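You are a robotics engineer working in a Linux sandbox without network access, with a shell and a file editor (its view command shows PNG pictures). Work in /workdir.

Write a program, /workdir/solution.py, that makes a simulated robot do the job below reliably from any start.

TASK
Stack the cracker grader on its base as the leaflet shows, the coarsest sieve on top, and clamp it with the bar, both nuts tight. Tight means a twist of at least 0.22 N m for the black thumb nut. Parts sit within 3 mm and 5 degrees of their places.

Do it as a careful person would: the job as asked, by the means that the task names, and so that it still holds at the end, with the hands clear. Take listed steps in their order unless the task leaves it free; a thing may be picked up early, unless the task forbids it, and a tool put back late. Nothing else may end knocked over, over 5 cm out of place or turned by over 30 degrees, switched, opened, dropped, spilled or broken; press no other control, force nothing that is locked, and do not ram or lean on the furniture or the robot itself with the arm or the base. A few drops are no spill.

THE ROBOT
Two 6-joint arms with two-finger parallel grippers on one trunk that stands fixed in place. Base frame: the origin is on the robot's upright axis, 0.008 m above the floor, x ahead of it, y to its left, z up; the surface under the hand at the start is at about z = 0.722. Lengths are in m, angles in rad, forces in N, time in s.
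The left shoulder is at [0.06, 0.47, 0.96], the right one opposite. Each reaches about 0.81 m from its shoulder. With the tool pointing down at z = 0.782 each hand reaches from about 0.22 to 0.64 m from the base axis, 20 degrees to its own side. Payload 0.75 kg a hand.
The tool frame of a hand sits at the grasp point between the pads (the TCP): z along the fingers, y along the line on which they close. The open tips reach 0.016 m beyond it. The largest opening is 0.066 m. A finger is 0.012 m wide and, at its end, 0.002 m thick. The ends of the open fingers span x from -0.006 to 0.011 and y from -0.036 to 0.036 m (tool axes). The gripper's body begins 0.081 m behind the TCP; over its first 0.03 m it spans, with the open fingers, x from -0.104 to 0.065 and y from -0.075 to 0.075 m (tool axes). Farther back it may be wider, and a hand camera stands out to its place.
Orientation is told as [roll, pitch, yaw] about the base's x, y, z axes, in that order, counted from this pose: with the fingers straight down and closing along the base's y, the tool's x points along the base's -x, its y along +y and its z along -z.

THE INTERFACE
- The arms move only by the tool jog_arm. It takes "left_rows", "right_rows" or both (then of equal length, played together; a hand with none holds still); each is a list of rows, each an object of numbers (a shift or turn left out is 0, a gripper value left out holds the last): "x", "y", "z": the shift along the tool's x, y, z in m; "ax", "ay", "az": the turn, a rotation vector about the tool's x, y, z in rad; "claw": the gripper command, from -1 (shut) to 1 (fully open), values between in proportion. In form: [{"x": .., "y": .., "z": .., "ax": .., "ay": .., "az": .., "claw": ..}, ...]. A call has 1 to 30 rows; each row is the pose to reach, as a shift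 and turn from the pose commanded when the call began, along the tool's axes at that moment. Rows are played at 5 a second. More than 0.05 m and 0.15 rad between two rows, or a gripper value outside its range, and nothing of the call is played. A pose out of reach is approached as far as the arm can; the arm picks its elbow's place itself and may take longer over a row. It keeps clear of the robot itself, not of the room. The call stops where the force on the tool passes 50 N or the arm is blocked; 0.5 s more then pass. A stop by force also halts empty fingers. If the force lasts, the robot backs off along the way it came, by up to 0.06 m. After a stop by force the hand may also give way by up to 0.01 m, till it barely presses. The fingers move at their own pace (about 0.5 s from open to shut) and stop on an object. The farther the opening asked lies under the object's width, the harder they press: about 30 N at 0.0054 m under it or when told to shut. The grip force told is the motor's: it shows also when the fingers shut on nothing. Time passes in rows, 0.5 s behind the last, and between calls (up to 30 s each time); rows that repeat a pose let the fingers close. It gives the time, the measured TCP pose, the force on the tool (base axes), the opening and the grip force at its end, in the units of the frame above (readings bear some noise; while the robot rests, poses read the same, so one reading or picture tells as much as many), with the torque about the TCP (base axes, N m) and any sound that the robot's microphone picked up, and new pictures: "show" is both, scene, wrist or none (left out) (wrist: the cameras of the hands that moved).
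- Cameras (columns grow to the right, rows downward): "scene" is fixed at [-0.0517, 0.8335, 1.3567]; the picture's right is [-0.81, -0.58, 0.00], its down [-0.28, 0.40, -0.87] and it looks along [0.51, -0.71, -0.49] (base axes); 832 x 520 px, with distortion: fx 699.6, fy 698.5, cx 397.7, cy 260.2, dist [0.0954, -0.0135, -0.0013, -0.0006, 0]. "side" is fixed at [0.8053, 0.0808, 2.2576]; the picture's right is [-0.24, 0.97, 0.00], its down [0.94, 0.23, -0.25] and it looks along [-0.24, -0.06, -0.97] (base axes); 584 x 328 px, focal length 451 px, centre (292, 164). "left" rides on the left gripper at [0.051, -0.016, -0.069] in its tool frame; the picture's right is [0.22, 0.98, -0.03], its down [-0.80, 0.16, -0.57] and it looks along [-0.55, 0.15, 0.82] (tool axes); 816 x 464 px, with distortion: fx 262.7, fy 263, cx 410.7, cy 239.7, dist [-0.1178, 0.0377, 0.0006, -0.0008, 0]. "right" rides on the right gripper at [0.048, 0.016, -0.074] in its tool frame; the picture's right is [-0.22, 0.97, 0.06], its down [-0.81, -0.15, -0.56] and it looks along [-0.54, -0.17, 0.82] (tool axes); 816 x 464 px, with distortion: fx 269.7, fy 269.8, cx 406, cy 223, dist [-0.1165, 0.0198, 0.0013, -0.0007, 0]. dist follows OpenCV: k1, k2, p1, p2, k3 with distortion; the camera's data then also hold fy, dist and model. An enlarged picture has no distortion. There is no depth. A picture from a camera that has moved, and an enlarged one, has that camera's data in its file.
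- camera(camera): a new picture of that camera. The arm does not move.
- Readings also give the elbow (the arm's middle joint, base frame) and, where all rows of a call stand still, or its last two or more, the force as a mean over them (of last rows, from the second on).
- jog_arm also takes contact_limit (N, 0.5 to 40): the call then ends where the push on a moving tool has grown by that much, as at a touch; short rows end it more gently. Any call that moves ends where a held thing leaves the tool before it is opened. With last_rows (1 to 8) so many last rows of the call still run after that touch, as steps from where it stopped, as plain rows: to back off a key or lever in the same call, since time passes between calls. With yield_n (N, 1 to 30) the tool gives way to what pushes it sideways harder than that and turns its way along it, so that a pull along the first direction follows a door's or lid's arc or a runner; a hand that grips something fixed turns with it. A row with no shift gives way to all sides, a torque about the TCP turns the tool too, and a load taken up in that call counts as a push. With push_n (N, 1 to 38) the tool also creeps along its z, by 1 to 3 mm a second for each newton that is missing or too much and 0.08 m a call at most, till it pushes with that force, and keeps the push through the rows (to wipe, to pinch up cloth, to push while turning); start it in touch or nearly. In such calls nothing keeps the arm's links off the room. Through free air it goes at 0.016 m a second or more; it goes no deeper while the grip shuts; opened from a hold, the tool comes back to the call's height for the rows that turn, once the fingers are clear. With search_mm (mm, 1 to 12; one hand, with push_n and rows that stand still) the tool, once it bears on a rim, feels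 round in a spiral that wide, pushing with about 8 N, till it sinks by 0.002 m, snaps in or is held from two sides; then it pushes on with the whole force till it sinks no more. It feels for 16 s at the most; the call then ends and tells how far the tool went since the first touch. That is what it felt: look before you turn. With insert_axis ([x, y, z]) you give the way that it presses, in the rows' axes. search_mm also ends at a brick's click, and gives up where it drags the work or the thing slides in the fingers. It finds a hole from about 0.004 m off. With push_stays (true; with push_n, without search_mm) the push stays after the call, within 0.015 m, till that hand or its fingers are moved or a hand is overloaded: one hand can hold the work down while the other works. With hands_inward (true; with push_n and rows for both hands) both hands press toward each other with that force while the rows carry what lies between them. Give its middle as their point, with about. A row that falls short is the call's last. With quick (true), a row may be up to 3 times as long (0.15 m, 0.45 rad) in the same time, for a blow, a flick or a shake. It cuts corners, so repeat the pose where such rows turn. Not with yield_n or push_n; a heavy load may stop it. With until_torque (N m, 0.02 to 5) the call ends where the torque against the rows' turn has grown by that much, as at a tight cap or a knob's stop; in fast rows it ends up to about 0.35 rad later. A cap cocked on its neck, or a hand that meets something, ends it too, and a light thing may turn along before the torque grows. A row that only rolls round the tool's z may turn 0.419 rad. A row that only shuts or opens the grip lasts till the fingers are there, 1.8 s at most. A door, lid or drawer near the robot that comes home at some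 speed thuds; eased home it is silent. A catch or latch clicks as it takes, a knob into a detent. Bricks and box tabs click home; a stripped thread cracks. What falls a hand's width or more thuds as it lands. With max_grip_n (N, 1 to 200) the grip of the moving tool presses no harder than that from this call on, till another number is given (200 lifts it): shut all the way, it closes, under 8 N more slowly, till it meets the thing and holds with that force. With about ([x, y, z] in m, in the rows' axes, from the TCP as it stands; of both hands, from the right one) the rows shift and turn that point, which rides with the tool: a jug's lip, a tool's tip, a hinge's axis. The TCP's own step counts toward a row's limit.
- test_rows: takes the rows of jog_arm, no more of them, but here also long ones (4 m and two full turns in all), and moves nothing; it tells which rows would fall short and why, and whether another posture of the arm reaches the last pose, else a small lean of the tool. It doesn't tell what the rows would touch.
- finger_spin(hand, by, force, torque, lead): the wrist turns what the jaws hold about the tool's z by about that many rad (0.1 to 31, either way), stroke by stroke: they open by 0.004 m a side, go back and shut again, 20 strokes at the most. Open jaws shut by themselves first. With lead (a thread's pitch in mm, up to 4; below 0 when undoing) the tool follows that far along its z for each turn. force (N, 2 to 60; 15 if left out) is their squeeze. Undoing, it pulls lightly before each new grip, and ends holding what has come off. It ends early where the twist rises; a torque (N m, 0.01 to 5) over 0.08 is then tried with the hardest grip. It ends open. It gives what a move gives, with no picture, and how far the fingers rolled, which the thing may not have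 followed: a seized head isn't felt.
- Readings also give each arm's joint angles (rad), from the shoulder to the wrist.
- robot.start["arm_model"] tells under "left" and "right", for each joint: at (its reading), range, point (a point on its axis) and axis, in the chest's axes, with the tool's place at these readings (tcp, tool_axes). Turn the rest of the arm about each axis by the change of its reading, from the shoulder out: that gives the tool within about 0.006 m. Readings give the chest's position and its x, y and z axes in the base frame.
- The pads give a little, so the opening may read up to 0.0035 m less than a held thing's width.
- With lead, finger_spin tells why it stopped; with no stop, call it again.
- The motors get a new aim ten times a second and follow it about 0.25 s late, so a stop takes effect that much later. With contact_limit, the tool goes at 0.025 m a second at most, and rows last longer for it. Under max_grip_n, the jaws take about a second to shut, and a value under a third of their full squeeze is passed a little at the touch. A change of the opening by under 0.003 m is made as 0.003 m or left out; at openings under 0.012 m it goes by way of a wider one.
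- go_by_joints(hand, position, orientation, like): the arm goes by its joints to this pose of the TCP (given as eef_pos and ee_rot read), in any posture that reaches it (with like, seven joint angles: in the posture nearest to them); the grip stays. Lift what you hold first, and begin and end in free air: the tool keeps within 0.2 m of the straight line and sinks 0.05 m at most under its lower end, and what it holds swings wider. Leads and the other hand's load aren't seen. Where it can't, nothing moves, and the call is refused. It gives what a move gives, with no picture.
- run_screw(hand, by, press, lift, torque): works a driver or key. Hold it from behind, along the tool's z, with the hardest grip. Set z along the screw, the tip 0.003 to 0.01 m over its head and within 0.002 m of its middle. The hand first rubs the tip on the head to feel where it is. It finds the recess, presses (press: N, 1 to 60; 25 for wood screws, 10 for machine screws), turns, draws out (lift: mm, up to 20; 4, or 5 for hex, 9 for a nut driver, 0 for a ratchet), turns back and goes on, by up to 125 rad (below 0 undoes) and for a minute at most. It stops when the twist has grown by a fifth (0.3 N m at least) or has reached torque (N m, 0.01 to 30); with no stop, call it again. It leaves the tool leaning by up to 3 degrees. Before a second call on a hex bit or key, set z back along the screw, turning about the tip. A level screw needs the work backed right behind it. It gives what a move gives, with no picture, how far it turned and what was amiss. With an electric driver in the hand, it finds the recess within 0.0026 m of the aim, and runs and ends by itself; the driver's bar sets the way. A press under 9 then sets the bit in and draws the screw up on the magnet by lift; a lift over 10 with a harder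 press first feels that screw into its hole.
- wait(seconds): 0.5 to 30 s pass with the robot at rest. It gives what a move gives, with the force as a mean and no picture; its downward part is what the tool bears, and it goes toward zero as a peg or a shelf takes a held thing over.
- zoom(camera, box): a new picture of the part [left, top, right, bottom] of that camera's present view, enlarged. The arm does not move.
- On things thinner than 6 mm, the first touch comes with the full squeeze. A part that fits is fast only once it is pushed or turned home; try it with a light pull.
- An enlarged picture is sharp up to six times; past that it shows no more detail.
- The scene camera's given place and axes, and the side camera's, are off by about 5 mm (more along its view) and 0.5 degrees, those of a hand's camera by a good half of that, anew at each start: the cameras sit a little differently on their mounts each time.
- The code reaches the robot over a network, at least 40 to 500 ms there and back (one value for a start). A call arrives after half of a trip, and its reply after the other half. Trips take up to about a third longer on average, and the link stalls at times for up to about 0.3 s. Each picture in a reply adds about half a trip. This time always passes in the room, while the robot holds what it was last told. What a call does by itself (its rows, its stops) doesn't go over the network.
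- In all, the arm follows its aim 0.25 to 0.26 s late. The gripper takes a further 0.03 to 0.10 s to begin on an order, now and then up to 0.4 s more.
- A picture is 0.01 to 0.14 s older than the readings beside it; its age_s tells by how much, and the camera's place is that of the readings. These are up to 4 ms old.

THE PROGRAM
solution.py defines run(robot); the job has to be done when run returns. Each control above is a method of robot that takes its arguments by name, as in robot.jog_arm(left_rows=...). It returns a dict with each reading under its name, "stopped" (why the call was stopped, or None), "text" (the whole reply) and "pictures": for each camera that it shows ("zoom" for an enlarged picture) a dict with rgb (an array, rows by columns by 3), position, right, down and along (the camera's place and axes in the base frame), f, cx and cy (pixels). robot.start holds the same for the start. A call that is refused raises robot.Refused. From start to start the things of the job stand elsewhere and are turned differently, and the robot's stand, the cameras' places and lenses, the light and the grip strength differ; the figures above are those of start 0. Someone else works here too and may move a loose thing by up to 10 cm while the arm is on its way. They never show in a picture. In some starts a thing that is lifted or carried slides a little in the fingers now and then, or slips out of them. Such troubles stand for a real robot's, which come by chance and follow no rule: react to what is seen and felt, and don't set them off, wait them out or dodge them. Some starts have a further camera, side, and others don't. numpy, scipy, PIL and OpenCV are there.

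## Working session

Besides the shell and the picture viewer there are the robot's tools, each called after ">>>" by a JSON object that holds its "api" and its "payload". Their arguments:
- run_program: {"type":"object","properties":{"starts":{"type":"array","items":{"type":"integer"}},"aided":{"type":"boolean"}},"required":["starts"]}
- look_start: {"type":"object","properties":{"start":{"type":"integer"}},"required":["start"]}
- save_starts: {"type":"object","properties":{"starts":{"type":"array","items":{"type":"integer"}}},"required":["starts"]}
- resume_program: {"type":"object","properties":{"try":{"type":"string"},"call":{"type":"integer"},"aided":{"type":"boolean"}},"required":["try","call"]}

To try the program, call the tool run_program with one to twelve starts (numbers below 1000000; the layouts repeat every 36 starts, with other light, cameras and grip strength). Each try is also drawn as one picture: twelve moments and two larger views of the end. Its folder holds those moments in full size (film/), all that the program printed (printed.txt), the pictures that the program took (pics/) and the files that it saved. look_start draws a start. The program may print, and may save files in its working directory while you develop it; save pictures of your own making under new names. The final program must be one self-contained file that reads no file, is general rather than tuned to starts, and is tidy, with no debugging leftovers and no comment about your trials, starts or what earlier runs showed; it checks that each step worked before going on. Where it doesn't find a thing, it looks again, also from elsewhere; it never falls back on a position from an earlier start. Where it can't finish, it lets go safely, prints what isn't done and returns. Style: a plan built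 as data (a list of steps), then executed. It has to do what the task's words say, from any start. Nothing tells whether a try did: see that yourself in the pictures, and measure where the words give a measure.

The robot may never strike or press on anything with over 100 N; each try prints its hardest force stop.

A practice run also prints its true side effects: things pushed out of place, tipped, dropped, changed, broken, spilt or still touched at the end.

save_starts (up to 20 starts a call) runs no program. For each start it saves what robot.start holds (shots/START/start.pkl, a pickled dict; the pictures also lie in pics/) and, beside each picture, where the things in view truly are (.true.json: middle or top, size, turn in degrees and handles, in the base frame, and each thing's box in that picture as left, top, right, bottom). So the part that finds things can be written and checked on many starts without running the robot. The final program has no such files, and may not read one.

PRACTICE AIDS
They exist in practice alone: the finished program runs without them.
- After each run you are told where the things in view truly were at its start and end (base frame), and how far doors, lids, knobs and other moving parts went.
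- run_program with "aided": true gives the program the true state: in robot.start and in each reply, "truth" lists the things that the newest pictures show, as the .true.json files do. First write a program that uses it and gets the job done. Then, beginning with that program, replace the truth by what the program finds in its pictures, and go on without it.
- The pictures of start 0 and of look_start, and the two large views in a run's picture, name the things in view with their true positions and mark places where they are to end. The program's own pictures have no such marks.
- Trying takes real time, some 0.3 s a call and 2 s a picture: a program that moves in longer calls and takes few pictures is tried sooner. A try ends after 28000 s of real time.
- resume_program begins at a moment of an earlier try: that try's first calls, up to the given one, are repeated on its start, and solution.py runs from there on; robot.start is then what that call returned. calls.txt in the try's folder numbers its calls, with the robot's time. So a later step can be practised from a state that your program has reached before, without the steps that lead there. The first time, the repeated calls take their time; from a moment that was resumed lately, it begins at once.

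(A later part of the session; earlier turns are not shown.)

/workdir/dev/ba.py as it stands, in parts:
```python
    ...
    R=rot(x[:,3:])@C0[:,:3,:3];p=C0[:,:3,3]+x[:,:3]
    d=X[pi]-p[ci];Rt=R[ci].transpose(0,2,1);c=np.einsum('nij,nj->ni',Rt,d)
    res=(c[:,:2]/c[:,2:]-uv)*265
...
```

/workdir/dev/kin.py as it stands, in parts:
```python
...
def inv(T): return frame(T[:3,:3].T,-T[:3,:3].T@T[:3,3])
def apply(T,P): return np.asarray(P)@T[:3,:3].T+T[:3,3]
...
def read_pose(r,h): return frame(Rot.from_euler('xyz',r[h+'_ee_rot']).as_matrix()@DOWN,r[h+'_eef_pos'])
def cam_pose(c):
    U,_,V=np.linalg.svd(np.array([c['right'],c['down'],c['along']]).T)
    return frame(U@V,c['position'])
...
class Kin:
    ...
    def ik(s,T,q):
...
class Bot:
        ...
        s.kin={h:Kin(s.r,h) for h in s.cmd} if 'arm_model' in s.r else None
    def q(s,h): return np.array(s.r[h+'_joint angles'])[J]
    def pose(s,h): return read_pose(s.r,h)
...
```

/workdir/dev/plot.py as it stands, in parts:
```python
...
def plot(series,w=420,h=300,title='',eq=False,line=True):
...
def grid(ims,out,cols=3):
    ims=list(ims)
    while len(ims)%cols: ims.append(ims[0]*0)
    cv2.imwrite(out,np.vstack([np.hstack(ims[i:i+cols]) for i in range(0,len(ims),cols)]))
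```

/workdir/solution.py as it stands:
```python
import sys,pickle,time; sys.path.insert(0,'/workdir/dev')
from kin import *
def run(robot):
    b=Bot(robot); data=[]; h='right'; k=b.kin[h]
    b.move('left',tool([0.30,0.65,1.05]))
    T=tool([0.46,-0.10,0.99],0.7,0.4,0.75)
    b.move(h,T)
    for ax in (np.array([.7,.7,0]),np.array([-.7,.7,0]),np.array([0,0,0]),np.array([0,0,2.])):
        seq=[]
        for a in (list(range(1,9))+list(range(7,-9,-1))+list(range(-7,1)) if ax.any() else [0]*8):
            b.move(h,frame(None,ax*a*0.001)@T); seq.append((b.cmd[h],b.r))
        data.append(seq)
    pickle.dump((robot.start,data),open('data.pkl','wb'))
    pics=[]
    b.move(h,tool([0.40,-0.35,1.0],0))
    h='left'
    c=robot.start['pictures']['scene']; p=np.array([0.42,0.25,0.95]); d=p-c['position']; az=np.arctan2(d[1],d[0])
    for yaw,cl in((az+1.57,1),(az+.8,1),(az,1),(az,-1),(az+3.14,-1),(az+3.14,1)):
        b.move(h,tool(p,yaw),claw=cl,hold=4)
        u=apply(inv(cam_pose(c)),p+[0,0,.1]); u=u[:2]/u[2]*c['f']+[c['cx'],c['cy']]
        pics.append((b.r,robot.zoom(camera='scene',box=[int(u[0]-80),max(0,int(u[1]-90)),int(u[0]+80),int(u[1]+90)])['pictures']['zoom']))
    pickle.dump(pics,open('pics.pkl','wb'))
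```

```bash
cd /workdir; cat > dev/t3.py <<'E'
import pickle,sys; sys.path.insert(0,'dev')
from kin import *
from plot import *
np.set_printoptions(precision=1,suppress=True,linewidth=200)
st,d=pickle.load(open('runs/007_start7/data.pkl','rb'))
h='right';k=Kin(st,h);q0=k.ik(d[2][0][0],np.array(d[2][0][1][h+'_joint angles'])[J])[0]
ims=[]
for n,seq in enumerate(d):
    for T,r in seq:
        q=np.array(r[h+'_joint angles'])[J]
        if n in(1,2): print((T-d[2][0][0])[:3,3]*1000,(read_pose(r,h)-d[2][0][0])[:3,3]*1000,'qc',(k.ik(T,q)[0]-q0)*1000,'q',np.round((q-q0)*1000),'qp',np.round((k.ik(read_pose(r,h),q)[0]-q0)*1000))
A=[x for s in d for x in s]
for j in range(6):
    ims.append(plot([(np.arange(len(A)),[1000*(f(T,r)[j]-q0[j]) for T,r in A]) for f in(lambda T,r:k.ik(T,q0)[0],lambda T,r:np.array(r[h+'_joint angles'])[J])],w=520,title=f'joint {j}: cmd, read mrad'))
grid(ims,'dev/m1.png')
ims=[]
for r,c in pickle.load(open('runs/007_start7/pics.pkl','rb')):
    im=((c['rgb'][...,::-1]/255.)**.55*255).astype(np.uint8).copy()
    T=inv(cam_pose(c))@read_pose(r,'left'); ax=int(abs(T[0,1])>abs(T[0,0]))
    for z in range(-220,21,20):
        for a in range(-120,121,20):
            p=np.zeros(3);p[2]=z/1000;p[ax]=a/1000;u=apply(T,p);u=(u[:2]/u[2]*c['f']+[c['cx'],c['cy']]).astype(int)
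            cv2.circle(im,tuple(map(int,u)),1,(0,255,255) if a%100 and z%100 else (0,0,255),-1)
            if z==20 and a%60==0: cv2.putText(im,'xy'[ax]+str(a),tuple(map(int,u)),0,.4,(0,0,255))
    ims.append(np.ascontiguousarray(im[:,160:680]))
grid(ims,'dev/m2.png',3)
E
python3 dev/t3.py
```

```text
[-0.7  0.7  0. ] [-0.3 -0.5 -2.3] qc [ 2.1 -0.1  0.2 -1.  -0.1  2.4] q [-2.  3. -1.  7.  2. -4.] qp [-2.  4.  0.  7.  3. -5.]
[-1.4  1.4  0. ] [-1.4  0.9 -2.4] qc [ 4.2 -0.3  0.4 -1.9 -0.2  4.9] q [ 1.  3. -1.  7.  2. -2.] qp [ 1.  4.  1.  8.  2. -3.]
[-2.1  2.1  0. ] [-1.7  1.3 -2.3] qc [ 6.4 -0.4  0.6 -2.9 -0.2  7.3] q [ 1.  3. -1.  7.  2. -0.] qp [ 2.  4.  0.  7.  2. -1.]
[-2.8  2.8  0. ] [-2.3  1.9 -2.1] qc [ 8.5 -0.5  0.8 -3.8 -0.3  9.8] q [ 3.  3. -1.  7.  2.  1.] qp [3. 3. 0. 6. 3. 1.]
[-3.5  3.5  0. ] [-3.1  3.  -2. ] qc [10.6 -0.6  1.  -4.8 -0.3 12.2] q [ 6.  3. -1.  5.  2.  5.] qp [ 6.  4. -1.  5.  3.  4.]
[-4.2  4.2  0. ] [-3.3  3.2 -2. ] qc [12.7 -0.7  1.1 -5.7 -0.4 14.6] q [ 6.  3. -1.  5.  2.  7.] qp [ 7.  4. -1.  5.  3.  5.]
[-4.9  4.9  0. ] [-3.8  3.9 -2.3] qc [14.8 -0.8  1.3 -6.7 -0.4 17.1] q [10.  3. -1.  3.  2. 10.] qp [ 9.  5. -1.  3.  3.  9.]
[-5.6  5.6  0. ] [-5.   5.1 -1.8] qc [17.  -0.9  1.4 -7.7 -0.5 19.5] q [13.  3. -1.  1.  2. 14.] qp [13.  4. -2.  1.  4. 14.]
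[-4.9  4.9  0. ] [-5.1  5.1 -1.8] qc [14.8 -0.8  1.3 -6.7 -0.4 17.1] q [13.  3. -1.  1.  2. 14.] qp [13.  4. -2.  1.  4. 14.]
[-4.2  4.2  0. ] [-5.1  5.1 -1.8] qc [12.7 -0.7  1.1 -5.7 -0.4 14.6] q [13.  3. -1.  1.  2. 14.] qp [13.  4. -2.  1.  4. 14.]
[-3.5  3.5  0. ] [-4.8  4.9 -1.8] qc [10.6 -0.6  1.  -4.8 -0.3 12.2] q [11.  3. -1.  1.  2. 14.] qp [12.  4. -2.  2.  4. 13.]
[-2.8  2.8  0. ] [-3.3  3.2 -2.1] qc [ 8.5 -0.5  0.8 -3.8 -0.3  9.8] q [ 8.  3. -1.  1.  2.  8.] qp [ 8.  4. -1.  2.  3.  7.]
[-2.1  2.1  0. ] [-3.3  3.2 -2.1] qc [ 6.4 -0.4  0.6 -2.9 -0.2  7.3] q [ 8.  3. -1.  1.  2.  8.] qp [ 8.  4. -1.  2.  3.  7.]
[-1.4  1.4  0. ] [-2.5  2.2 -2. ] qc [ 4.2 -0.3  0.4 -1.9 -0.2  4.9] q [ 6.  3. -1.  3.  2.  5.] qp [ 5.  4. -1.  3.  3.  4.]
[-0.7  0.7  0. ] [-1.7  1.7 -2. ] qc [ 2.1 -0.1  0.2 -1.  -0.1  2.4] q [ 3.  3. -1.  3.  2.  3.] qp [ 3.  5. -2.  4.  4.  1.]
[0. 0. 0.] [-1.3  1.3 -2. ] qc [ 0.  0. -0. -0.  0.  0.] q [ 3.  3. -1.  5.  2.  1.] qp [ 2.  5. -2.  5.  4.  0.]
[ 0.7 -0.7  0. ] [-0.9  0.4 -2.1] qc [-2.1  0.1 -0.2  1.   0.1 -2.4] q [-1.  3. -1.  5.  2. -2.] qp [-0.  4. -0.  6.  3. -2.]
[ 1.4 -1.4  0. ] [ 0.2 -0.5 -2.1] qc [-4.2  0.3 -0.5  1.9  0.2 -4.9] q [-4.  3. -1.  7.  2. -6.] qp [-3.  4. -1.  7.  3. -6.]
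[ 2.1 -2.1  0. ] [ 0.8 -1.5 -2.1] qc [-6.3  0.5 -0.7  2.9  0.3 -7.3] q [-6.  3. -1.  8.  2. -7.] qp [-6.  3.  0.  8.  3. -9.]
[ 2.8 -2.8  0. ] [ 1.8 -2.5 -2. ] qc [-8.5  0.6 -1.   3.8  0.4 -9.7] q [ -9.   3.  -1.  10.   2. -11.] qp [-8.  4. -1.  8.  3. -9.]
[ 3.5 -3.5  0. ] [ 2.5 -3.2 -2.1] qc [-10.6   0.8  -1.3   4.8   0.5 -12.2] q [-11.   3.  -1.  10.   2. -13.] qp [-11.   4.  -0.  12.   3. -14.]
[ 4.2 -4.2  0. ] [ 2.9 -3.7 -2.1] qc [-12.7   1.   -1.5   5.7   0.6 -14.6] q [-13.   3.  -1.  12.   2. -14.] qp [-13.   4.  -0.  13.   3. -15.]
[ 4.9 -4.9  0. ] [ 3.8 -5.  -1.8] qc [-14.8   1.2  -1.8   6.7   0.8 -17. ] q [-16.   3.  -1.  14.   4. -18.] qp [-16.   3.   0.  14.   3. -19.]
[ 5.6 -5.6  0. ] [ 4.2 -5.4 -1.8] qc [-16.9   1.4  -2.2   7.6   0.9 -19.5] q [-16.   3.  -1.  14.   4. -20.] qp [-17.   3.  -0.  15.   4. -21.]
[ 4.9 -4.9  0. ] [ 4.7 -5.6 -1.7] qc [-14.8   1.2  -1.8   6.7   0.7 -17. ] q [-18.   3.  -1.  14.   4. -21.] qp [-18.   4.  -2.  15.   4. -22.]
[ 4.2 -4.2  0. ] [ 4.7 -5.6 -1.7] qc [-12.7   1.   -1.5   5.7   0.6 -14.6] q [-18.   3.  -1.  14.   4. -21.] qp [-18.   4.  -2.  15.   4. -22.]
[ 3.5 -3.5  0. ] [ 3.6 -4.7 -1.9] qc [-10.6   0.8  -1.3   4.8   0.5 -12.2] q [-15.   3.  -1.  14.   4. -20.] qp [-15.   3.   0.  14.   3. -18.]
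[ 2.8 -2.8  0. ] [ 3.6 -4.7 -1.9] qc [-8.5  0.6 -1.   3.8  0.4 -9.7] q [-15.   3.  -1.  14.   4. -18.] qp [-15.   3.   0.  14.   3. -18.]
[ 2.1 -2.1  0. ] [ 3.2 -3.9 -2.1] qc [-6.4  0.5 -0.7  2.9  0.3 -7.3] q [-15.   3.  -1.  14.   4. -16.] qp [-14.   4.  -1.  16.   3. -18.]
[ 1.4 -1.4  0. ] [ 2.1 -2.7 -1.9] qc [-4.2  0.3 -0.5  1.9  0.2 -4.9] q [-11.   3.  -1.  14.   4. -13.] qp [-11.   4.  -1.  14.   4. -14.]
[ 0.7 -0.7  0. ] [ 0.9 -1.5 -2. ] qc [-2.1  0.1 -0.2  1.   0.1 -2.4] q [-8.  3. -1. 12.  4. -9.] qp [ -7.   4.  -0.  13.   3. -10.]
[0. 0. 0.] [ 0.7 -1.3 -2. ] qc [0. 0. 0. 0. 0. 0.] q [-6.  3. -1. 10.  4. -9.] qp [-6.  4. -0. 10.  3. -7.]
[0. 0. 0.] [ 0.7 -1.3 -2. ] qc [0. 0. 0. 0. 0. 0.] q [-6.  3. -1. 10.  4. -9.] qp [-6.  4. -0. 10.  3. -7.]
[0. 0. 0.] [ 0.7 -1.3 -2. ] qc [0. 0. 0. 0. 0. 0.] q [-6.  3. -1. 10.  4. -9.] qp [-6.  4. -0. 10.  3. -7.]
[0. 0. 0.] [ 0.7 -1.3 -2. ] qc [0. 0. 0. 0. 0. 0.] q [-6.  3. -1. 10.  4. -9.] qp [-6.  4. -0. 10.  3. -7.]
[0. 0. 0.] [ 0.7 -1.3 -2. ] qc [0. 0. 0. 0. 0. 0.] q [-6.  3. -1. 10.  4. -9.] qp [-6.  4. -0. 10.  3. -7.]
[0. 0. 0.] [ 0.7 -1.3 -2. ] qc [0. 0. 0. 0. 0. 0.] q [-6.  3. -1. 10.  4. -9.] qp [-6.  4. -0. 10.  3. -7.]
[0. 0. 0.] [ 0.7 -1.3 -2. ] qc [0. 0. 0. 0. 0. 0.] q [-6.  3. -1. 10.  4. -9.] qp [-6.  4. -0. 10.  3. -7.]
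[0. 0. 0.] [ 0.7 -1.3 -2. ] qc [0. 0. 0. 0. 0. 0.] q [-6.  3. -1. 10.  4. -9.] qp [-6.  4. -0. 10.  3. -7.]
[0. 0. 0.] [ 0.7 -1.3 -2. ] qc [0. 0. 0. 0. 0. 0.] q [-6.  3. -1. 10.  4. -9.] qp [-6.  4. -0. 10.  3. -7.]
```

View /workdir/dev/m1.png

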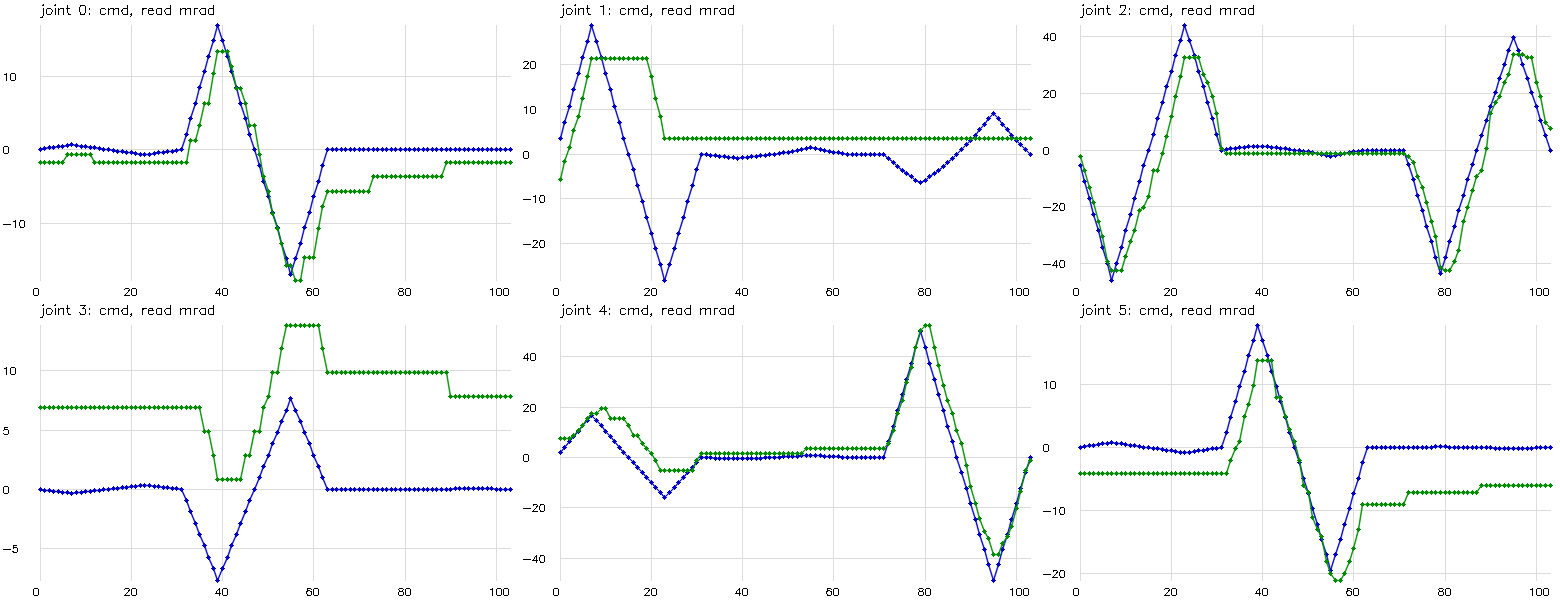

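View /workdir/dev/m2.png

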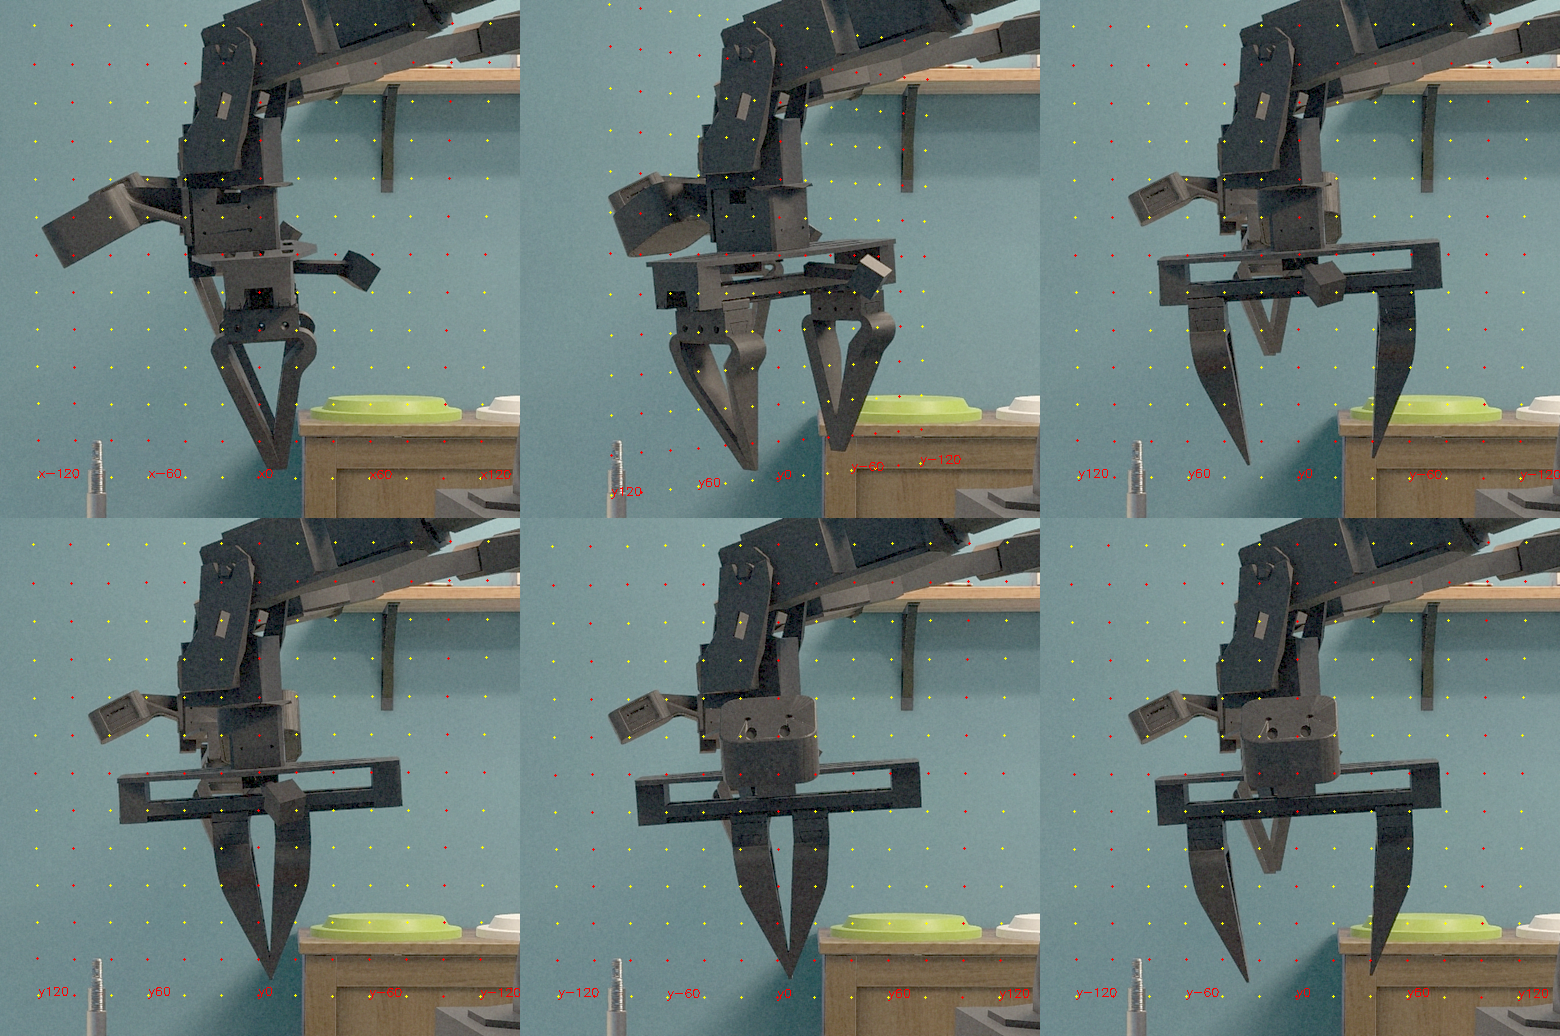

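```bash
cd /workdir; mkdir -p src; cat > src/a_geometry.py <<'E'
"""Stack the cracker grader in the leaflet's order, lay the bar on it and tighten both nuts.

The arms first calibrate themselves from their hand cameras. Every part is then found by
fitting its outline to the pictures, and every step of the plan is checked the same way.
Lengths are in m and angles in rad; a pose is a 4 x 4 matrix in the base frame.
"""
import itertools

import cv2
import numpy as np
from scipy import ndimage, sparse
from scipy.sparse.csgraph import connected_components, dijkstra
from scipy.sparse.linalg import spsolve
from scipy.spatial.transform import Rotation

MM = 0.001
DEG = np.pi / 180
X, Y, Z = np.eye(3)
FINGERS_DOWN = np.diag([-1.0, 1.0, -1.0])


class Trouble(Exception):
    """A step did not work as planned."""


# ---------------------------------------------------------------- geometry

def norm(v):
    return np.linalg.norm(v, axis=-1)


def unit(v):
    return v / np.maximum(norm(v), 1e-12)[..., None]


def wrap(angle, period=2 * np.pi):
    return (angle + period / 2) % period - period / 2


def rot(vector):
    vector = np.array(vector, float)
    return Rotation.from_rotvec(vector.reshape(-1, 3)).as_matrix().reshape(vector.shape + (3,))


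def about(axis, angle):
    return rot(np.multiply.outer(angle, axis))


def frame(turn=np.eye(3), shift=(0, 0, 0)):
    pose = np.zeros(np.broadcast_shapes(np.shape(turn)[:-2], np.shape(shift)[:-1]) + (4, 4))
    pose[..., :3, :3], pose[..., :3, 3], pose[..., 3, 3] = turn, shift, 1
    return pose


def inv(pose):
    return np.linalg.inv(pose)


def carry(pose, points):
    """Points given in the frame `pose`, in the frame that holds it."""
    points = np.asarray(points, float)
    if points.ndim == 1:
        return pose[..., :3, :3] @ points + pose[..., :3, 3]
    return points @ np.swapaxes(pose[..., :3, :3], -1, -2) + pose[..., None, :3, 3]


def raised(pose, height):
    return frame(shift=np.multiply.outer(height, Z)) @ pose


def nudged(pose, step):
    """The pose shifted by step[:3] and turned about its own origin by step[3:]."""
    return frame(rot(step[..., 3:]) @ pose[..., :3, :3], pose[..., :3, 3] + step[..., :3])


def step_to(pose, goal):
    """The step that nudges `pose` onto `goal`."""
    turn = goal[..., :3, :3] @ np.swapaxes(pose[..., :3, :3], -1, -2)
    return np.concatenate([goal[..., :3, 3] - pose[..., :3, 3], Rotation.from_matrix(turn).as_rotvec()], -1)


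def tilt_of(pose):
    return np.arccos(np.clip(pose[..., 2, 2], -1, 1))


def yaw_of(pose):
    return np.arctan2(pose[..., 1, 0], pose[..., 0, 0])


def heading(angle):
    return np.stack([np.cos(angle), np.sin(angle), np.zeros_like(angle)], -1)


def grid(*axes):
    return np.array(list(itertools.product(*axes)), float)
E
cat > src/b_arm.py <<'E'
# ---------------------------------------------------------------- the arms

# Corners of one finger: x, y beyond half of the opening, z (tool axes).
FINGER = MM * np.array([(-3, 0, 16), (10, 0, 16), (-3, 3, 16), (10, 3, 16), (-19, 20, -25), (21, 20, -25),
                        (-28, 8, -48), (28, 8, -48), (-28, 25, -48), (28, 25, -48),
                        (-22, 8, -80), (22, 8, -80), (-22, 28, -80), (22, 28, -80)])
# Balls (x, y, z, radius) that fill one finger, and the rest of the hand.
FINGER_BALLS = MM * np.array([(-1, 1.5, 14, 2), (3.5, 1.5, 14, 2), (8, 1.5, 14, 2), (-1, 4.5, 7, 4), (8, 4.5, 7, 4),
                              (-4, 8, -3, 5.5), (8, 8, -3, 5.5), (-8, 11, -15, 7), (10, 11, -15, 7),
                              (-13, 14, -30, 9), (14, 14, -30, 9), (-18, 16, -48, 11), (18, 16, -48, 11),
                              (0, 16, -52, 11), (-11, 18, -68, 13), (11, 18, -68, 13)])
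BODY_BALLS = MM * np.array([(x, y, -88, 17) for x in (-8, 8) for y in range(-64, 65, 16)]
                           + [(30, 0, -88, 20), (53, -10, -80, 19), (53, 10, -80, 19), (-14, 0, -118, 36),
                              (-55, 0, -128, 22), (-90, -10, -120, 27), (-90, 10, -120, 27),
                              (-14, 0, -160, 38), (0, 0, -200, 38)])
FINGERTIP = MM * np.array([3.5, 0, 16])
WIDEST = 0.066


class Arm:
    """One arm: kinematics, calibration, and motion that makes up for its joints' friction.

    Postures are six angles: waist, upper arm from upright, elbow bend, and the wrist's roll, pitch
    and roll. `read` is the posture that the motors tell; the true one lies `offset` from it.
    """

    def __init__(self, robot, name):
        start, model = robot.start, robot.start["arm_model"][name]
        self.robot, self.name = robot, name
        shoulder, elbow, wrist = np.array(model["point"])[[1, 3, 5]]
        self.shoulder = shoulder + start["chest position"]
        self.side = np.sign(shoulder[1])
        self.upper, self.fore, self.hand = norm(elbow - shoulder), norm(wrist - elbow), norm(model["tcp"] - wrist)
        crank = np.arccos((elbow - shoulder)[2] / self.upper) * np.sign((elbow - shoulder)[:2] @ (wrist - shoulder)[:2])
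        self.limits = np.array(model["range"])[[0, 1, 3, 4, 5, 6]] + [0.12, -0.12]
        self.limits[1:3] += np.array([[1], [-1]]) * (crank - model["at"][1])
        self.limits[2, 0], self.limits[4, 0] = 0.38, 0.3
        self.offset = np.zeros(6)
        self.take(start)
        self.aim = self.read.copy()
        self.way, self.lag_change = np.zeros(6), np.zeros((2, 6))
        self.told_mount = inv(self.fk(self.read)) @ told_camera_pose(start["pictures"][name])
        self.mount = self.told_mount
        self.held = None

    def fk(self, q, joints=False):
        q = np.asarray(q)
        waist = about(Z, q[..., 0])
        forearm = waist @ about(Y, q[..., 1] + q[..., 2])
        tool = forearm @ about(Z, q[..., 3]) @ about(Y, q[..., 4]) @ about(Z, q[..., 5])
        elbow = self.shoulder + self.upper * (waist @ about(Y, q[..., 1]))[..., 2]
        wrist = elbow + self.fore * forearm[..., 2]
        pose = frame(tool, wrist + self.hand * tool[..., 2])
        return (pose, elbow, wrist) if joints else pose

    def ik(self, pose):
        """The posture for a pose; beyond the arm's reach it is stretched out toward it."""
        d = pose[..., :3, 3] - self.hand * pose[..., :3, 2] - self.shoulder
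        waist = np.arctan2(d[..., 1], d[..., 0])
        bend = np.arccos(np.clip((norm(d) ** 2 - self.upper ** 2 - self.fore ** 2) / (2 * self.upper * self.fore), -1, 1))
        lift = np.arctan2(norm(d[..., :2]), d[..., 2]) - np.arctan2(self.fore * np.sin(bend),
                                                                    self.upper + self.fore * np.cos(bend))
        m = about(Y, -lift - bend) @ about(Z, -waist) @ pose[..., :3, :3]
        return np.stack([waist, lift, bend, np.arctan2(m[..., 1, 2], m[..., 0, 2]),
                         np.arccos(np.clip(m[..., 2, 2], -1, 1)), np.arctan2(m[..., 2, 1], -m[..., 2, 0])], -1)

    def slack(self, q):
        """How far a posture lies within the joints' limits."""
        return np.minimum(q - self.limits[:, 0], self.limits[:, 1] - q).min(-1)

    def jacobian(self, q, point=np.eye(4)):
        """How a frame that rides on the tool shifts and turns with each joint."""
        return step_to(self.fk(q) @ point, self.fk(q + 1e-5 * np.eye(6)) @ point).T / 1e-5

    def balls(self, q, opening):
        """Centres and radii of balls that fill the fingers, the hand and the forearm."""
        pose, elbow, wrist = self.fk(q, joints=True)
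        finger = FINGER_BALLS + [0, opening / 2, 0, 0]
        local = np.vstack([finger, finger * [1, -1, 1, 1], BODY_BALLS])
        forearm = wrist[..., None, :] + np.linspace(0.12, 1, 8)[:, None] * (elbow - wrist)[..., None, :]
        return np.concatenate([carry(pose, local[:, :3]), forearm], -2), np.r_[local[:, 3], np.full(8, 0.04)]

    @property
    def q(self):
        return self.read + self.offset

    @property
    def pose(self):
        return self.fk(self.q)

    def take(self, reply):
        turn = Rotation.from_euler("xyz", reply[self.name + "_ee_rot"]).as_matrix() @ FINGERS_DOWN
        self.read = self.ik(frame(turn, reply[self.name + "_eef_pos"]))
        self.opening = reply[self.name + "_grip_width"]
        self.reply = reply

    def lag(self, q, way):
        """How far the aim has to lead each joint while it turns that way."""
        lever = 0.6 * np.sin(q[1]) + 0.4 * np.sin(q[1] + q[2])
        rising = np.array([0.002, 0.018 - 0.012 * lever, 0.007, -0.002, 0.003, 0.005]) + self.lag_change[0]
        falling = np.array([-0.002, -0.008 - 0.028 * lever, -0.007, -0.009, -0.005, -0.002]) + self.lag_change[1]
        return (rising + falling) / 2 + way * (rising - falling) / 2

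    def send(self, aims, **row_extras):
        """Play a list of aimed postures, one to a row."""
        for first in range(0, len(aims), 30):
            batch = np.array(aims[first:first + 30])
            steps = step_to(np.eye(4), inv(self.fk(self.aim)) @ self.fk(batch))
            rows = [dict(zip(("x", "y", "z", "ax", "ay", "az"), map(float, step)), **row_extras) for step in steps]
            self.take(self.robot.jog_arm(**{self.name + "_rows": rows}))
            self.aim = batch[-1]
            if self.reply["stopped"]:
                self.aim, self.way = self.read.copy(), np.zeros(6)
                raise Trouble(f"the {self.name} arm stopped: {self.reply['stopped']}")

    def follow(self, postures, speed=1.0, learn=True):
        """Go through true postures; `learn` when the way ends in free air, where the lag can be told."""
        corners = np.vstack([self.q, postures]) - self.offset
        fine = np.vstack([np.linspace(a, b, 12)[1:] for a, b in zip(corners, corners[1:])])
        fine = np.vstack([corners[0], fine])
        steps = step_to(self.fk(fine[:-1]), self.fk(fine[1:]))
        pace = np.max([norm(steps[:, :3]) / 0.026, norm(steps[:, 3:]) / 0.08, abs(np.diff(fine, axis=0)).max(1) / 0.1], 0)
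        clock = np.r_[0, np.cumsum(pace + 1e-9)] / speed
        phase = np.linspace(0, 1, int(clock[-1]) + 2)[1:]
        ticks = clock[-1] * (phase - 0.35 * np.sin(2 * np.pi * phase) / (2 * np.pi))
        aims, last, run = [], corners[0], np.zeros(6)
        for q in np.array([np.interp(ticks, clock, column) for column in fine.T]).T:
            way = np.where(abs(q - last) > 3e-4, np.sign(q - last), self.way)
            run = np.where(way == self.way, run, 0) + abs(q - last)
            self.way, last = way, q
            aims.append(q + self.lag(q, way))
        self.send(aims)
        if learn:
            self.learn(run > 0.01)

    def learn(self, moved):
        """Correct the lag of the joints that have just moved from where they came to rest."""
        miss = np.clip(self.aim - self.read - self.lag(self.read, self.way), -0.01, 0.01) * moved
        self.lag_change += miss * np.where(np.array([[1], [-1]]) == self.way, 0.7, 0.5)
        self.lag_change = np.clip(self.lag_change, -0.03, 0.03)

    def glide(self, goal, speed=0.3, learn=True):
        """Take the tool to a pose in a straight line."""
        path = self.ik(nudged(self.pose, np.linspace(0, 1, 7)[1:, None] * step_to(self.pose, goal)))
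        if self.slack(path).min() < -0.1 or abs(np.diff(np.vstack([self.q, path]), axis=0)).max() > 1:
            raise Trouble(f"the {self.name} arm cannot reach")
        self.follow(path, speed, learn)

    def settle(self, goal, point=np.eye(4), within=0.4 * MM, span=0.03, tries=8):
        """Bring a frame that rides on the tool onto `goal`; a turn counts as its sweep at `span`."""
        weight = np.array([1, 1, 0.5, span, span, span])
        for _ in range(tries):
            miss = step_to(self.pose @ point, goal) * weight
            if norm(miss) < within:
                break
            jacobian = self.jacobian(self.q, point) * weight[:, None]
            options = []
            for used in grid(*[(0, 1)] * 6)[1:]:
                change = np.linalg.lstsq(jacobian * used, miss, rcond=None)[0] * used
                reverses = (change * self.way < 0) @ np.array([0.3, 1.5, 0.6, 0.3, 0.4, 0.1])
                options.append((norm(miss - jacobian @ change) + (0.03 * used.sum() + 0.3 * reverses) * within, change))
            change = min(options, key=lambda option: option[0])[1]
            way = np.where(change != 0, np.sign(change), self.way)
            across = np.maximum(way * (self.read + self.lag(self.read, way) - self.aim), 0) * way * (change != 0)
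            before, self.way = self.read, way
            self.send([self.aim + 0.85 * change + 0.7 * across])
            self.learn((self.read - before) * way > 0.0025)
        return norm(step_to(self.pose @ point, goal) * weight)

    def open_to(self, opening):
        self.send([self.aim] * 2, claw=float(np.clip(2 * opening / WIDEST - 1, -1, 1)))


def told_camera_pose(picture):
    u, _, v = np.linalg.svd(np.array([picture["right"], picture["down"], picture["along"]], float).T)
    return frame(u @ v, picture["position"])
E
cat > src/c_view.py <<'E'
# ---------------------------------------------------------------- pictures and calibration

class View:
    """A picture from a hand's camera, with the posture it was taken in."""

    def __init__(self, arm, picture):
        self.arm, self.rgb, self.opening = arm, np.asarray(picture["rgb"]), arm.opening
        self.focal = np.array([picture["f"], picture.get("fy", picture["f"])], float)
        self.centre = np.array([picture["cx"], picture["cy"]]) - 0.5
        self.dist = np.array(picture.get("dist", np.zeros(5)), float)
        self.size = np.array(self.rgb.shape[1::-1])
        self.read = arm.ik(told_camera_pose(picture) @ inv(arm.told_mount))
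        self.locate()

    def locate(self, error=np.zeros(6)):
        self.pose = nudged(self.arm.fk(self.read + self.arm.offset) @ self.arm.mount, error)

    def lens(self, local):
        """Pixels of points in the camera's axes."""
        xy = local[..., :2] / np.maximum(local[..., 2:], 1e-3)
        beyond = np.maximum(norm(xy) / 2.2, 1)[..., None]
        x, y = np.moveaxis(xy / beyond, -1, 0)
        k1, k2, p1, p2, k3 = self.dist
        r2 = x * x + y * y
        radial = 1 + r2 * (k1 + r2 * (k2 + r2 * k3))
        bent = np.stack([x * radial + 2 * p1 * x * y + p2 * (r2 + 2 * x * x),
                         y * radial + 2 * p2 * x * y + p1 * (r2 + 2 * y * y)], -1)
        return bent * beyond * self.focal + self.centre

    def project(self, points):
        return self.lens((points - self.pose[:3, 3]) @ self.pose[:3, :3])

    def rays(self, pixels):
        matrix = np.array([[self.focal[0], 0, self.centre[0]], [0, self.focal[1], self.centre[1]], [0, 0, 1]])
        return cv2.undistortPointsIter(pixels[:, None], matrix, self.dist, None, None, (3, 40, 1e-8))[:, 0]

    def past_fingers(self, margin):
        """Mask of the pixels that the hand's own fingers, grown by `margin`, leave free."""
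        mask = np.ones(self.rgb.shape[:2], np.uint8)
        grown = (FINGER[:, None] + margin * np.vstack([np.eye(3), -np.eye(3)])).reshape(-1, 3) + Y * self.opening / 2
        for side in (1, -1):
            pixels = self.lens(carry(inv(self.arm.mount), grown * [1, side, 1]))
            cv2.fillConvexPoly(mask, cv2.convexHull(np.clip(pixels, -3e4, 3e4).astype(np.int32)), 0)
        return mask


def feature_tracks(views):
    """Spots that show in three pictures or more: for each sighting its view, its spot and its ray."""
    sift = cv2.SIFT_create(1500, contrastThreshold=0.015, enable_precise_upscale=True)
    rays, looks = [], []
    for view in views:
        spots, look = sift.detectAndCompute(cv2.cvtColor(view.rgb, cv2.COLOR_RGB2GRAY), view.past_fingers(5 * MM))
        rays.append(view.rays(np.array([s.pt for s in spots])) if len(spots) > 1 else np.zeros((2, 2)))
        looks.append(np.sqrt(look / look.sum(1, keepdims=True)) if len(spots) > 1 else np.zeros((2, 128)))
    first = np.cumsum([0] + [len(r) for r in rays])
    links = [np.zeros((2, 0), int)]
    for i, j in itertools.combinations(range(len(views)), 2):
        likeness = looks[i] @ looks[j].T
        best = likeness.argmax(1)
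        second, top = np.partition(likeness, -2, axis=1)[:, -2:].T
        a = np.flatnonzero((1 - top < 0.66 * (1 - second)) & (likeness.argmax(0)[best] == np.arange(len(best))))
        if len(a) >= 12:
            agree = cv2.findEssentialMat(rays[i][a], rays[j][best[a]], np.eye(3), cv2.RANSAC, 0.999, 0.004)[1]
            if agree is not None and agree.sum() >= 12:
                a = a[agree[:, 0] > 0]
                links.append([first[i] + a, first[j] + best[a]])
    links = np.hstack(links)
    spot = connected_components(sparse.coo_matrix((np.ones(links.shape[1]), links), (first[-1],) * 2), False)[1]
    seen_in = np.repeat(np.arange(len(views)), np.diff(first))
    sightings = np.bincount(spot)
    pictures = np.bincount(np.unique(np.c_[spot, seen_in], axis=0)[:, 0])
    keep = ((sightings >= 3) & (sightings == pictures))[spot]
    return seen_in[keep], np.unique(spot[keep], return_inverse=True)[1], np.vstack(rays)[keep]


VIEW_DOUBT = np.array([0.4 * MM, 0.4 * MM, 0.7 * MM, 0.0012, 0.0012, 0.0012])


def calibrate(arms, views):
    """Find the joints' offsets and the cameras' true mounts by bundle adjustment.

    Returns the spots' places and how uncertain the hands' places remain.
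    """
    seen_in, spot, rays = feature_tracks(views)
    if len(spot) < 100:
        return np.zeros((0, 3)), np.inf
    poses = np.array([view.pose for view in views])[seen_in]
    lines = unit(np.einsum("nij,nj->ni", poses[:, :3, :3], np.c_[rays, np.ones(len(rays))]))
    across = np.eye(3) - lines[:, :, None] * lines[:, None]
    matrix, vector = np.zeros((spot.max() + 1, 3, 3)), np.zeros((spot.max() + 1, 3, 1))
    np.add.at(matrix, spot, across)
    np.add.at(vector, spot, across @ poses[:, :3, 3:])
    spots = np.linalg.solve(matrix + 1e-9 * np.eye(3), vector)[..., 0]
    depth = np.sum((spots[spot] - poses[:, :3, 3]) * poses[:, :3, 2], 1)
    keep = ~np.isin(spot, spot[(depth < 0.08) | (depth > 1.5)])
    seen_in, spot, rays = seen_in[keep], spot[keep], rays[keep]

    doubt = np.r_[np.tile([0.02, 0.012, 0.02, 0.06, 0.06, 0.06] + [0.003] * 3 + [0.004] * 3, len(arms)),
                  np.tile(VIEW_DOUBT, len(views))]
    state = np.zeros(len(doubt))
    own, errors = state[:12 * len(arms)].reshape(-1, 12), state[12 * len(arms):].reshape(-1, 6)
    owner = np.array([arms.index(view.arm) for view in views])
    columns = np.hstack([12 * owner[seen_in, None] + np.arange(12), own.size + 6 * seen_in[:, None] + np.arange(6),
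                         len(state) + 3 * spot[:, None] + np.arange(3)])
    prior = sparse.diags(np.r_[doubt ** -2, np.full(spots.size, 400.0)])
    for turn in range(26):
        for arm, values in zip(arms, own):
            arm.offset, arm.mount = values[:6].copy(), nudged(arm.told_mount, values[6:])
        chains = []
        for view, error in zip(views, errors):
            view.locate(error)
            q = view.read + view.arm.offset
            chains.append(np.hstack([view.arm.jacobian(q, view.arm.mount), np.kron(np.eye(2), view.arm.fk(q)[:3, :3]),
                                     np.eye(6)]))
        poses = np.array([view.pose for view in views])[seen_in]
        arrow = spots[spot] - poses[:, :3, 3]
        local = np.einsum("nji,nj->ni", poses[:, :3, :3], arrow)
        depth = np.maximum(local[:, 2:], 0.03)
        miss = local[:, :2] / depth - rays
        slope = np.concatenate([np.tile(np.eye(2), (len(rays), 1, 1)), -(miss + rays)[..., None]], 2) / depth[..., None]
        slope = slope @ np.swapaxes(poses[:, :3, :3], 1, 2)
        by_camera = np.concatenate([-slope, np.cross(slope, arrow[:, None])], 2) @ np.array(chains)[seen_in]
        weight = 1 / np.sqrt(1 + (norm(miss) / max(0.0025, 0.05 * 0.7 ** turn)) ** 2) / 0.0016
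        values = np.concatenate([by_camera, slope], 2) * weight[:, None, None]
        system = sparse.csr_matrix((values.ravel(), (np.repeat(np.arange(miss.size), columns.shape[1]),
                                                     np.repeat(columns, 2, 0).ravel())), (miss.size, prior.shape[0]))
        normal = (system.T @ system + prior).tocsc()
        step = -spsolve(normal, system.T @ (miss * weight[:, None]).ravel() + prior @ np.r_[state, np.zeros(spots.size)])
        state += step[:len(state)]
        spots += step[len(state):].reshape(-1, 3)

    spread = spsolve(normal, np.eye(normal.shape[0], own.size))[:own.size]
    unsure = 0
    for index, view in zip(owner, views):
        slope, block = view.arm.jacobian(view.read)[:3], slice(12 * index, 12 * index + 6)
        unsure = max(unsure, np.sqrt(np.trace(slope @ spread[block, block] @ slope.T)))
    return spots[np.bincount(spot, norm(miss) < 0.004, len(spots)) >= 3], unsure


def looking(arm, eye, target, spin):
    """Tool poses that put the camera at `eye` with `target` in the part of the picture above the fingers.

    With no spin the camera is on the side of the hand that faces the shoulder.
    """
    def axes(along, up):
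        side = unit(np.cross(up, along))
        return np.stack([side, np.cross(along, side), along], -1)

    along = unit(target - eye)
    outward = unit((eye - arm.shoulder) * [1, 1, 0])
    wanted = rot(along * np.asarray(spin)[..., None]) @ axes(along, outward + 0.5 * Z)
    return frame(wanted @ axes(unit(np.array([0, -0.48, 1])), Y).T, eye) @ inv(arm.mount)
E
cat > dev/build.py <<'E'
import glob
def source(): return '\n\n'.join(open(f).read().rstrip('\n')+'\n' for f in sorted(glob.glob('/workdir/src/*.py')))
if __name__=='__main__':
    import sys
    s=source(); open('/workdir/dev/sol.py','w').write(s)
    if len(sys.argv)>1:
        for f in sys.argv[1:]:
            if f!='-': s+='\n\n'+open(f).read()
        open('/workdir/solution.py','w').write(s)
E
python3 dev/build.py; cat > dev/design.py <<'E'
import sys,pickle; sys.path.insert(0,'dev')
from sol import *
np.set_printoptions(precision=2,suppress=True,linewidth=200)
class R: pass
P=[]
for s in range(36):
    R.start=pickle.load(open(f'shots/{s}/start.pkl','rb')); P.append(R.start['left_eef_pos']+R.start['right_eef_pos']+list(R.start['pictures']['left']['dist'][:2]))
print(np.min(P,0),np.max(P,0))
SURVEY=[(0.30,0.45,1.12,0.45,0.55,0.0),(0.48,0.55,1.12,0.50,0.35,1.2),(0.55,0.38,1.10,0.48,0.22,2.4),(0.44,0.15,1.10,0.42,0.05,1.3),(0.42,0.02,1.10,0.66,-0.02,0.0),(0.27,-0.03,1.12,0.46,-0.10,-0.9),(0.38,0.08,1.12,0.52,0.32,-1.2),(0.46,0.28,1.10,0.40,0.28,-2.4),(0.30,0.25,1.16,0.62,0.10,-0.5)]
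for h in('left','right'):
    a=Arm(R,h); print(a.limits.T,a.read,R.start[h+'_joint angles'])
    for x,y,z,tx,ty,sp in SURVEY:
        T=looking(a,np.array([x,y*a.side,z]),np.array([tx,ty*a.side,0.73]),sp*a.side); q=a.ik(T); c,r=a.balls(q,0.066)
        print(q,round(a.slack(q),2),'low',round((c[:,2]-r).min(),3),abs(a.fk(q)-T).max()<1e-6)
E
python3 dev/design.py
```

```text
[ 0.26 -0.    0.95  0.27 -0.45  0.95 -0.14 -0.01] [ 0.45  0.35  1.09  0.47 -0.03  1.09 -0.06  0.05]
[[-2.93 -1.5   0.38 -2.93  0.3  -2.93]
 [ 2.93  1.3   2.79  2.93  2.08  2.93]] [-0.9   0.47  1.07 -0.    1.62 -0.9 ] [0.901, 0.272, 0.0, 1.26, 0.002, 1.621, 0.901]
[-0.19 -0.1   1.69  0.29  1.37 -0.04] 0.71 low 1.042 True
[ 0.17  0.5   0.96 -0.35  1.72  1.57] 0.35 low 1.055 True
[-0.14  0.51  1.05 -0.37  1.58  2.84] 0.09 low 1.018 True
[-0.78  0.71  0.71 -0.09  1.6   1.49] 0.33 low 1.019 True
[-0.97  1.14  0.    0.4   1.71  0.12] -0.38 low 1.009 False
[-1.14  1.06  0.    0.24  1.81 -0.69] -0.38 low 1.051 False
[-0.89  1.06  0.    0.57  2.24 -1.07] -0.38 low 1.055 False
[-0.3   0.38  1.26 -0.16  1.58 -2.03] 0.5 low 1.008 True
[-0.71  0.    1.46  0.13  1.14 -0.31] 0.84 low 1.111 True
[[-2.93 -1.5   0.38 -2.93  0.3  -2.93]
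 [ 2.93  1.3   2.79  2.93  2.08  2.93]] [ 0.7   0.27  1.28 -0.    1.6   0.7 ] [0.695, 0.07, 0.0, 1.482, 0.0, 1.6, 0.693]
[ 0.17 -0.07  1.69 -0.28  1.41  0.06] 0.67 low 1.033 True
[-0.15  0.51  0.97  0.28  1.71 -1.53] 0.37 low 1.043 True
[ 0.16  0.48  1.11  0.34  1.48 -2.8 ] 0.13 low 1.01 True
[ 0.8   0.73  0.71  0.02  1.6  -1.44] 0.33 low 1.01 True
[ 0.96  1.15  0.   -0.4   1.76 -0.09] -0.38 low 0.998 False
[ 1.13  1.07  0.   -0.18  1.85  0.72] -0.38 low 1.039 False
[ 0.87  1.06  0.   -0.49  2.25  1.14] -0.38 low 1.047 False
[0.29 0.36 1.32 0.22 1.51 2.04] 0.57 low 1.0 True
[ 0.69  0.03  1.44 -0.09  1.19  0.32] 0.89 low 1.099 True
```

```bash
cd /workdir; python3 - <<'E'
import re
p='src/c_view.py'; s=open(p).read()
s=s.replace("""        self.size = np.array(self.rgb.shape[1::-1])
""","""        self.size = np.array(self.rgb.shape[1::-1])
        radii = np.linspace(1, 2.6, 33)
        self.field = radii[np.cumprod(1 + 3 * self.dist[0] * radii ** 2 + 5 * self.dist[1] * radii ** 4 > 0.05) > 0].max()
""").replace("norm(xy) / 2.2","norm(xy) / self.field")
open(p,'w').write(s)
E
python3 dev/build.py; cat > dev/design.py <<'E'
import sys,pickle; sys.path.insert(0,'dev')
from sol import *
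np.set_printoptions(precision=2,suppress=True,linewidth=200)
class R: pass
R.start=pickle.load(open(f'shots/0/start.pkl','rb'))
a=Arm(R,'right'); v=View(a,R.start['pictures']['right']); mask=v.past_fingers(0.003)
cv2.imwrite('dev/m1.png',(v.rgb[...,::-1]*(0.6+0.4*mask[...,None])+(1-mask[...,None])*[0,0,60]).astype(np.uint8))
rng=np.random.default_rng(0)
cells=grid(np.arange(.22,.78,.04),np.arange(-.76,.77,.04),[0.74]); ny=39
Q=np.round(rng.uniform([-.4,-.4,.5,-1.1,0.6,-2.7],[1.1,.9,2.0,1.1,2.0,2.7],(30000,6))*20)/20
c,r=a.balls(Q,0.066); low=c[...,2]-r
ok=(low.min(1)>1.0)&(low.min(1)<1.1)&((low>1.04)|(c[...,0]+r<0.66)).all(1)&((c[:,:-8,0]-r[:-8]).min(1)>0.15)
Q=Q[ok];cand=[]
for q in Q:
    v.read=q;v.locate();u=np.round(v.project(cells)).astype(int)
    ins=(u>10).all(1)&(u<v.size-10).all(1);ins[ins]=mask[u[ins,1],u[ins,0]]>0
    d=unit(cells-v.pose[:3,3]); core=ins&(cells[:,0]>.3)&(abs(cells[:,1])<.5)&(d[:,2]<-0.6)
    ins&=d[:,2]<-0.68
    if core.sum()<95: continue
    Jm=np.hstack([a.jacobian(q,a.mount),np.kron(np.eye(2),a.fk(q)[:3,:3]),np.array([step_to(v.pose,frame(rot(e[3:]),e[:3])@v.pose) for e in np.eye(6)*1e-5]).T/1e-5])/np.array([.0007]*3+[.0017]*3)[:,None]
    cand.append((q,ins,Jm.T@Jm))
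print(len(Q),len(cand))
W=rng.uniform([0,.5,.45,-.8,0.7,-2],[1,1.1,1.3,.8,1.5,2],(30,6)); WJ=[a.jacobian(q)[:3] for q in W]; WW=sum(j.T@j for j in WJ)/30
prior=np.diag(1/np.array([.002,.012,.02,.06,.06,.06]+[.003]*3+[.004]*3+[.01]*6)**2)
def cost(S):
    H=prior+sum(cand[i][2] for i in S); C=np.linalg.inv(H)[1:6,1:6]
    n=sum(cand[i][1].astype(int) for i in S).reshape(-1,ny); n=n+n[:,::-1]
    return np.sqrt(np.trace(C@WW[1:,1:]))*1000+1.0*np.mean(np.maximum(0,4-n)**2),n
S=list(rng.integers(0,len(cand),9))
for it in range(4):
    for k in range(len(S)):
        S[k]=min(range(len(cand)),key=lambda i:cost(S[:k]+[i]+S[k+1:])[0])
    print(cost(S)[0])
print(cost(S)[1][::2,::2])
for q in sorted([cand[i][0] for i in S],key=lambda q:q[5]): print(tuple(map(float,q)),a.fk(q)[:3,3])
E
python3 dev/design.py
```

```text
4972 1683
0.7094816952111472
0.6376298026306616
0.6272225343083421
0.6182843264711537
[[ 4  4  3  4  4  5  5  5  4  4  4  4  5  5  5  4  4  3  4  4]
 [ 5  4  4  5  4  5  7  7  4  5  5  4  7  7  5  4  5  4  4  5]
 [ 4  6  4  5  4  6  6  7  8  6  6  8  7  6  6  4  5  4  6  4]
 [ 4  4  6  6  4  5  6 10  9  7  7  9 10  6  5  4  6  6  4  4]
 [ 4  4  4  6  5  6  9  9 10  7  7 10  9  9  6  5  6  4  4  4]
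 [ 4  5  5  5  6  6  8  9  9  5  5  9  9  8  6  6  5  5  5  4]
 [ 4  5  6  5  5  5  6  8  8  7  7  8  8  6  5  5  5  6  5  4]
 [ 4  4  4  4  4  4  5  6  5  4  4  5  6  5  4  4  4  4  4  4]]
(0.9, -0.15, 1.75, -0.8, 1.25, -2.6) [ 0.36 -0.31  1.12]
(1.05, 0.45, 1.15, -0.9, 1.45, -2.5) [ 0.42 -0.15  1.1 ]
(-0.1, 0.15, 1.4, -0.4, 1.7, -1.75) [ 0.37 -0.58  1.09]
(1.1, 0.35, 1.35, -0.9, 0.8, -1.4) [ 0.4  -0.05  1.1 ]
(-0.4, -0.15, 1.8, 0.85, 0.9, 1.05) [ 0.45 -0.51  1.13]
(-0.25, 0.3, 1.25, 0.75, 1.4, 1.15) [ 0.51 -0.45  1.12]
(1.1, 0.4, 1.35, 0.55, 0.95, 1.55) [0.21 0.02 1.03]
(-0.25, 0.5, 0.9, 0.2, 1.2, 2.3) [ 0.6  -0.57  1.11]
(-0.25, 0.4, 1.1, 0.25, 1.5, 2.3) [ 0.5  -0.53  1.07]
```

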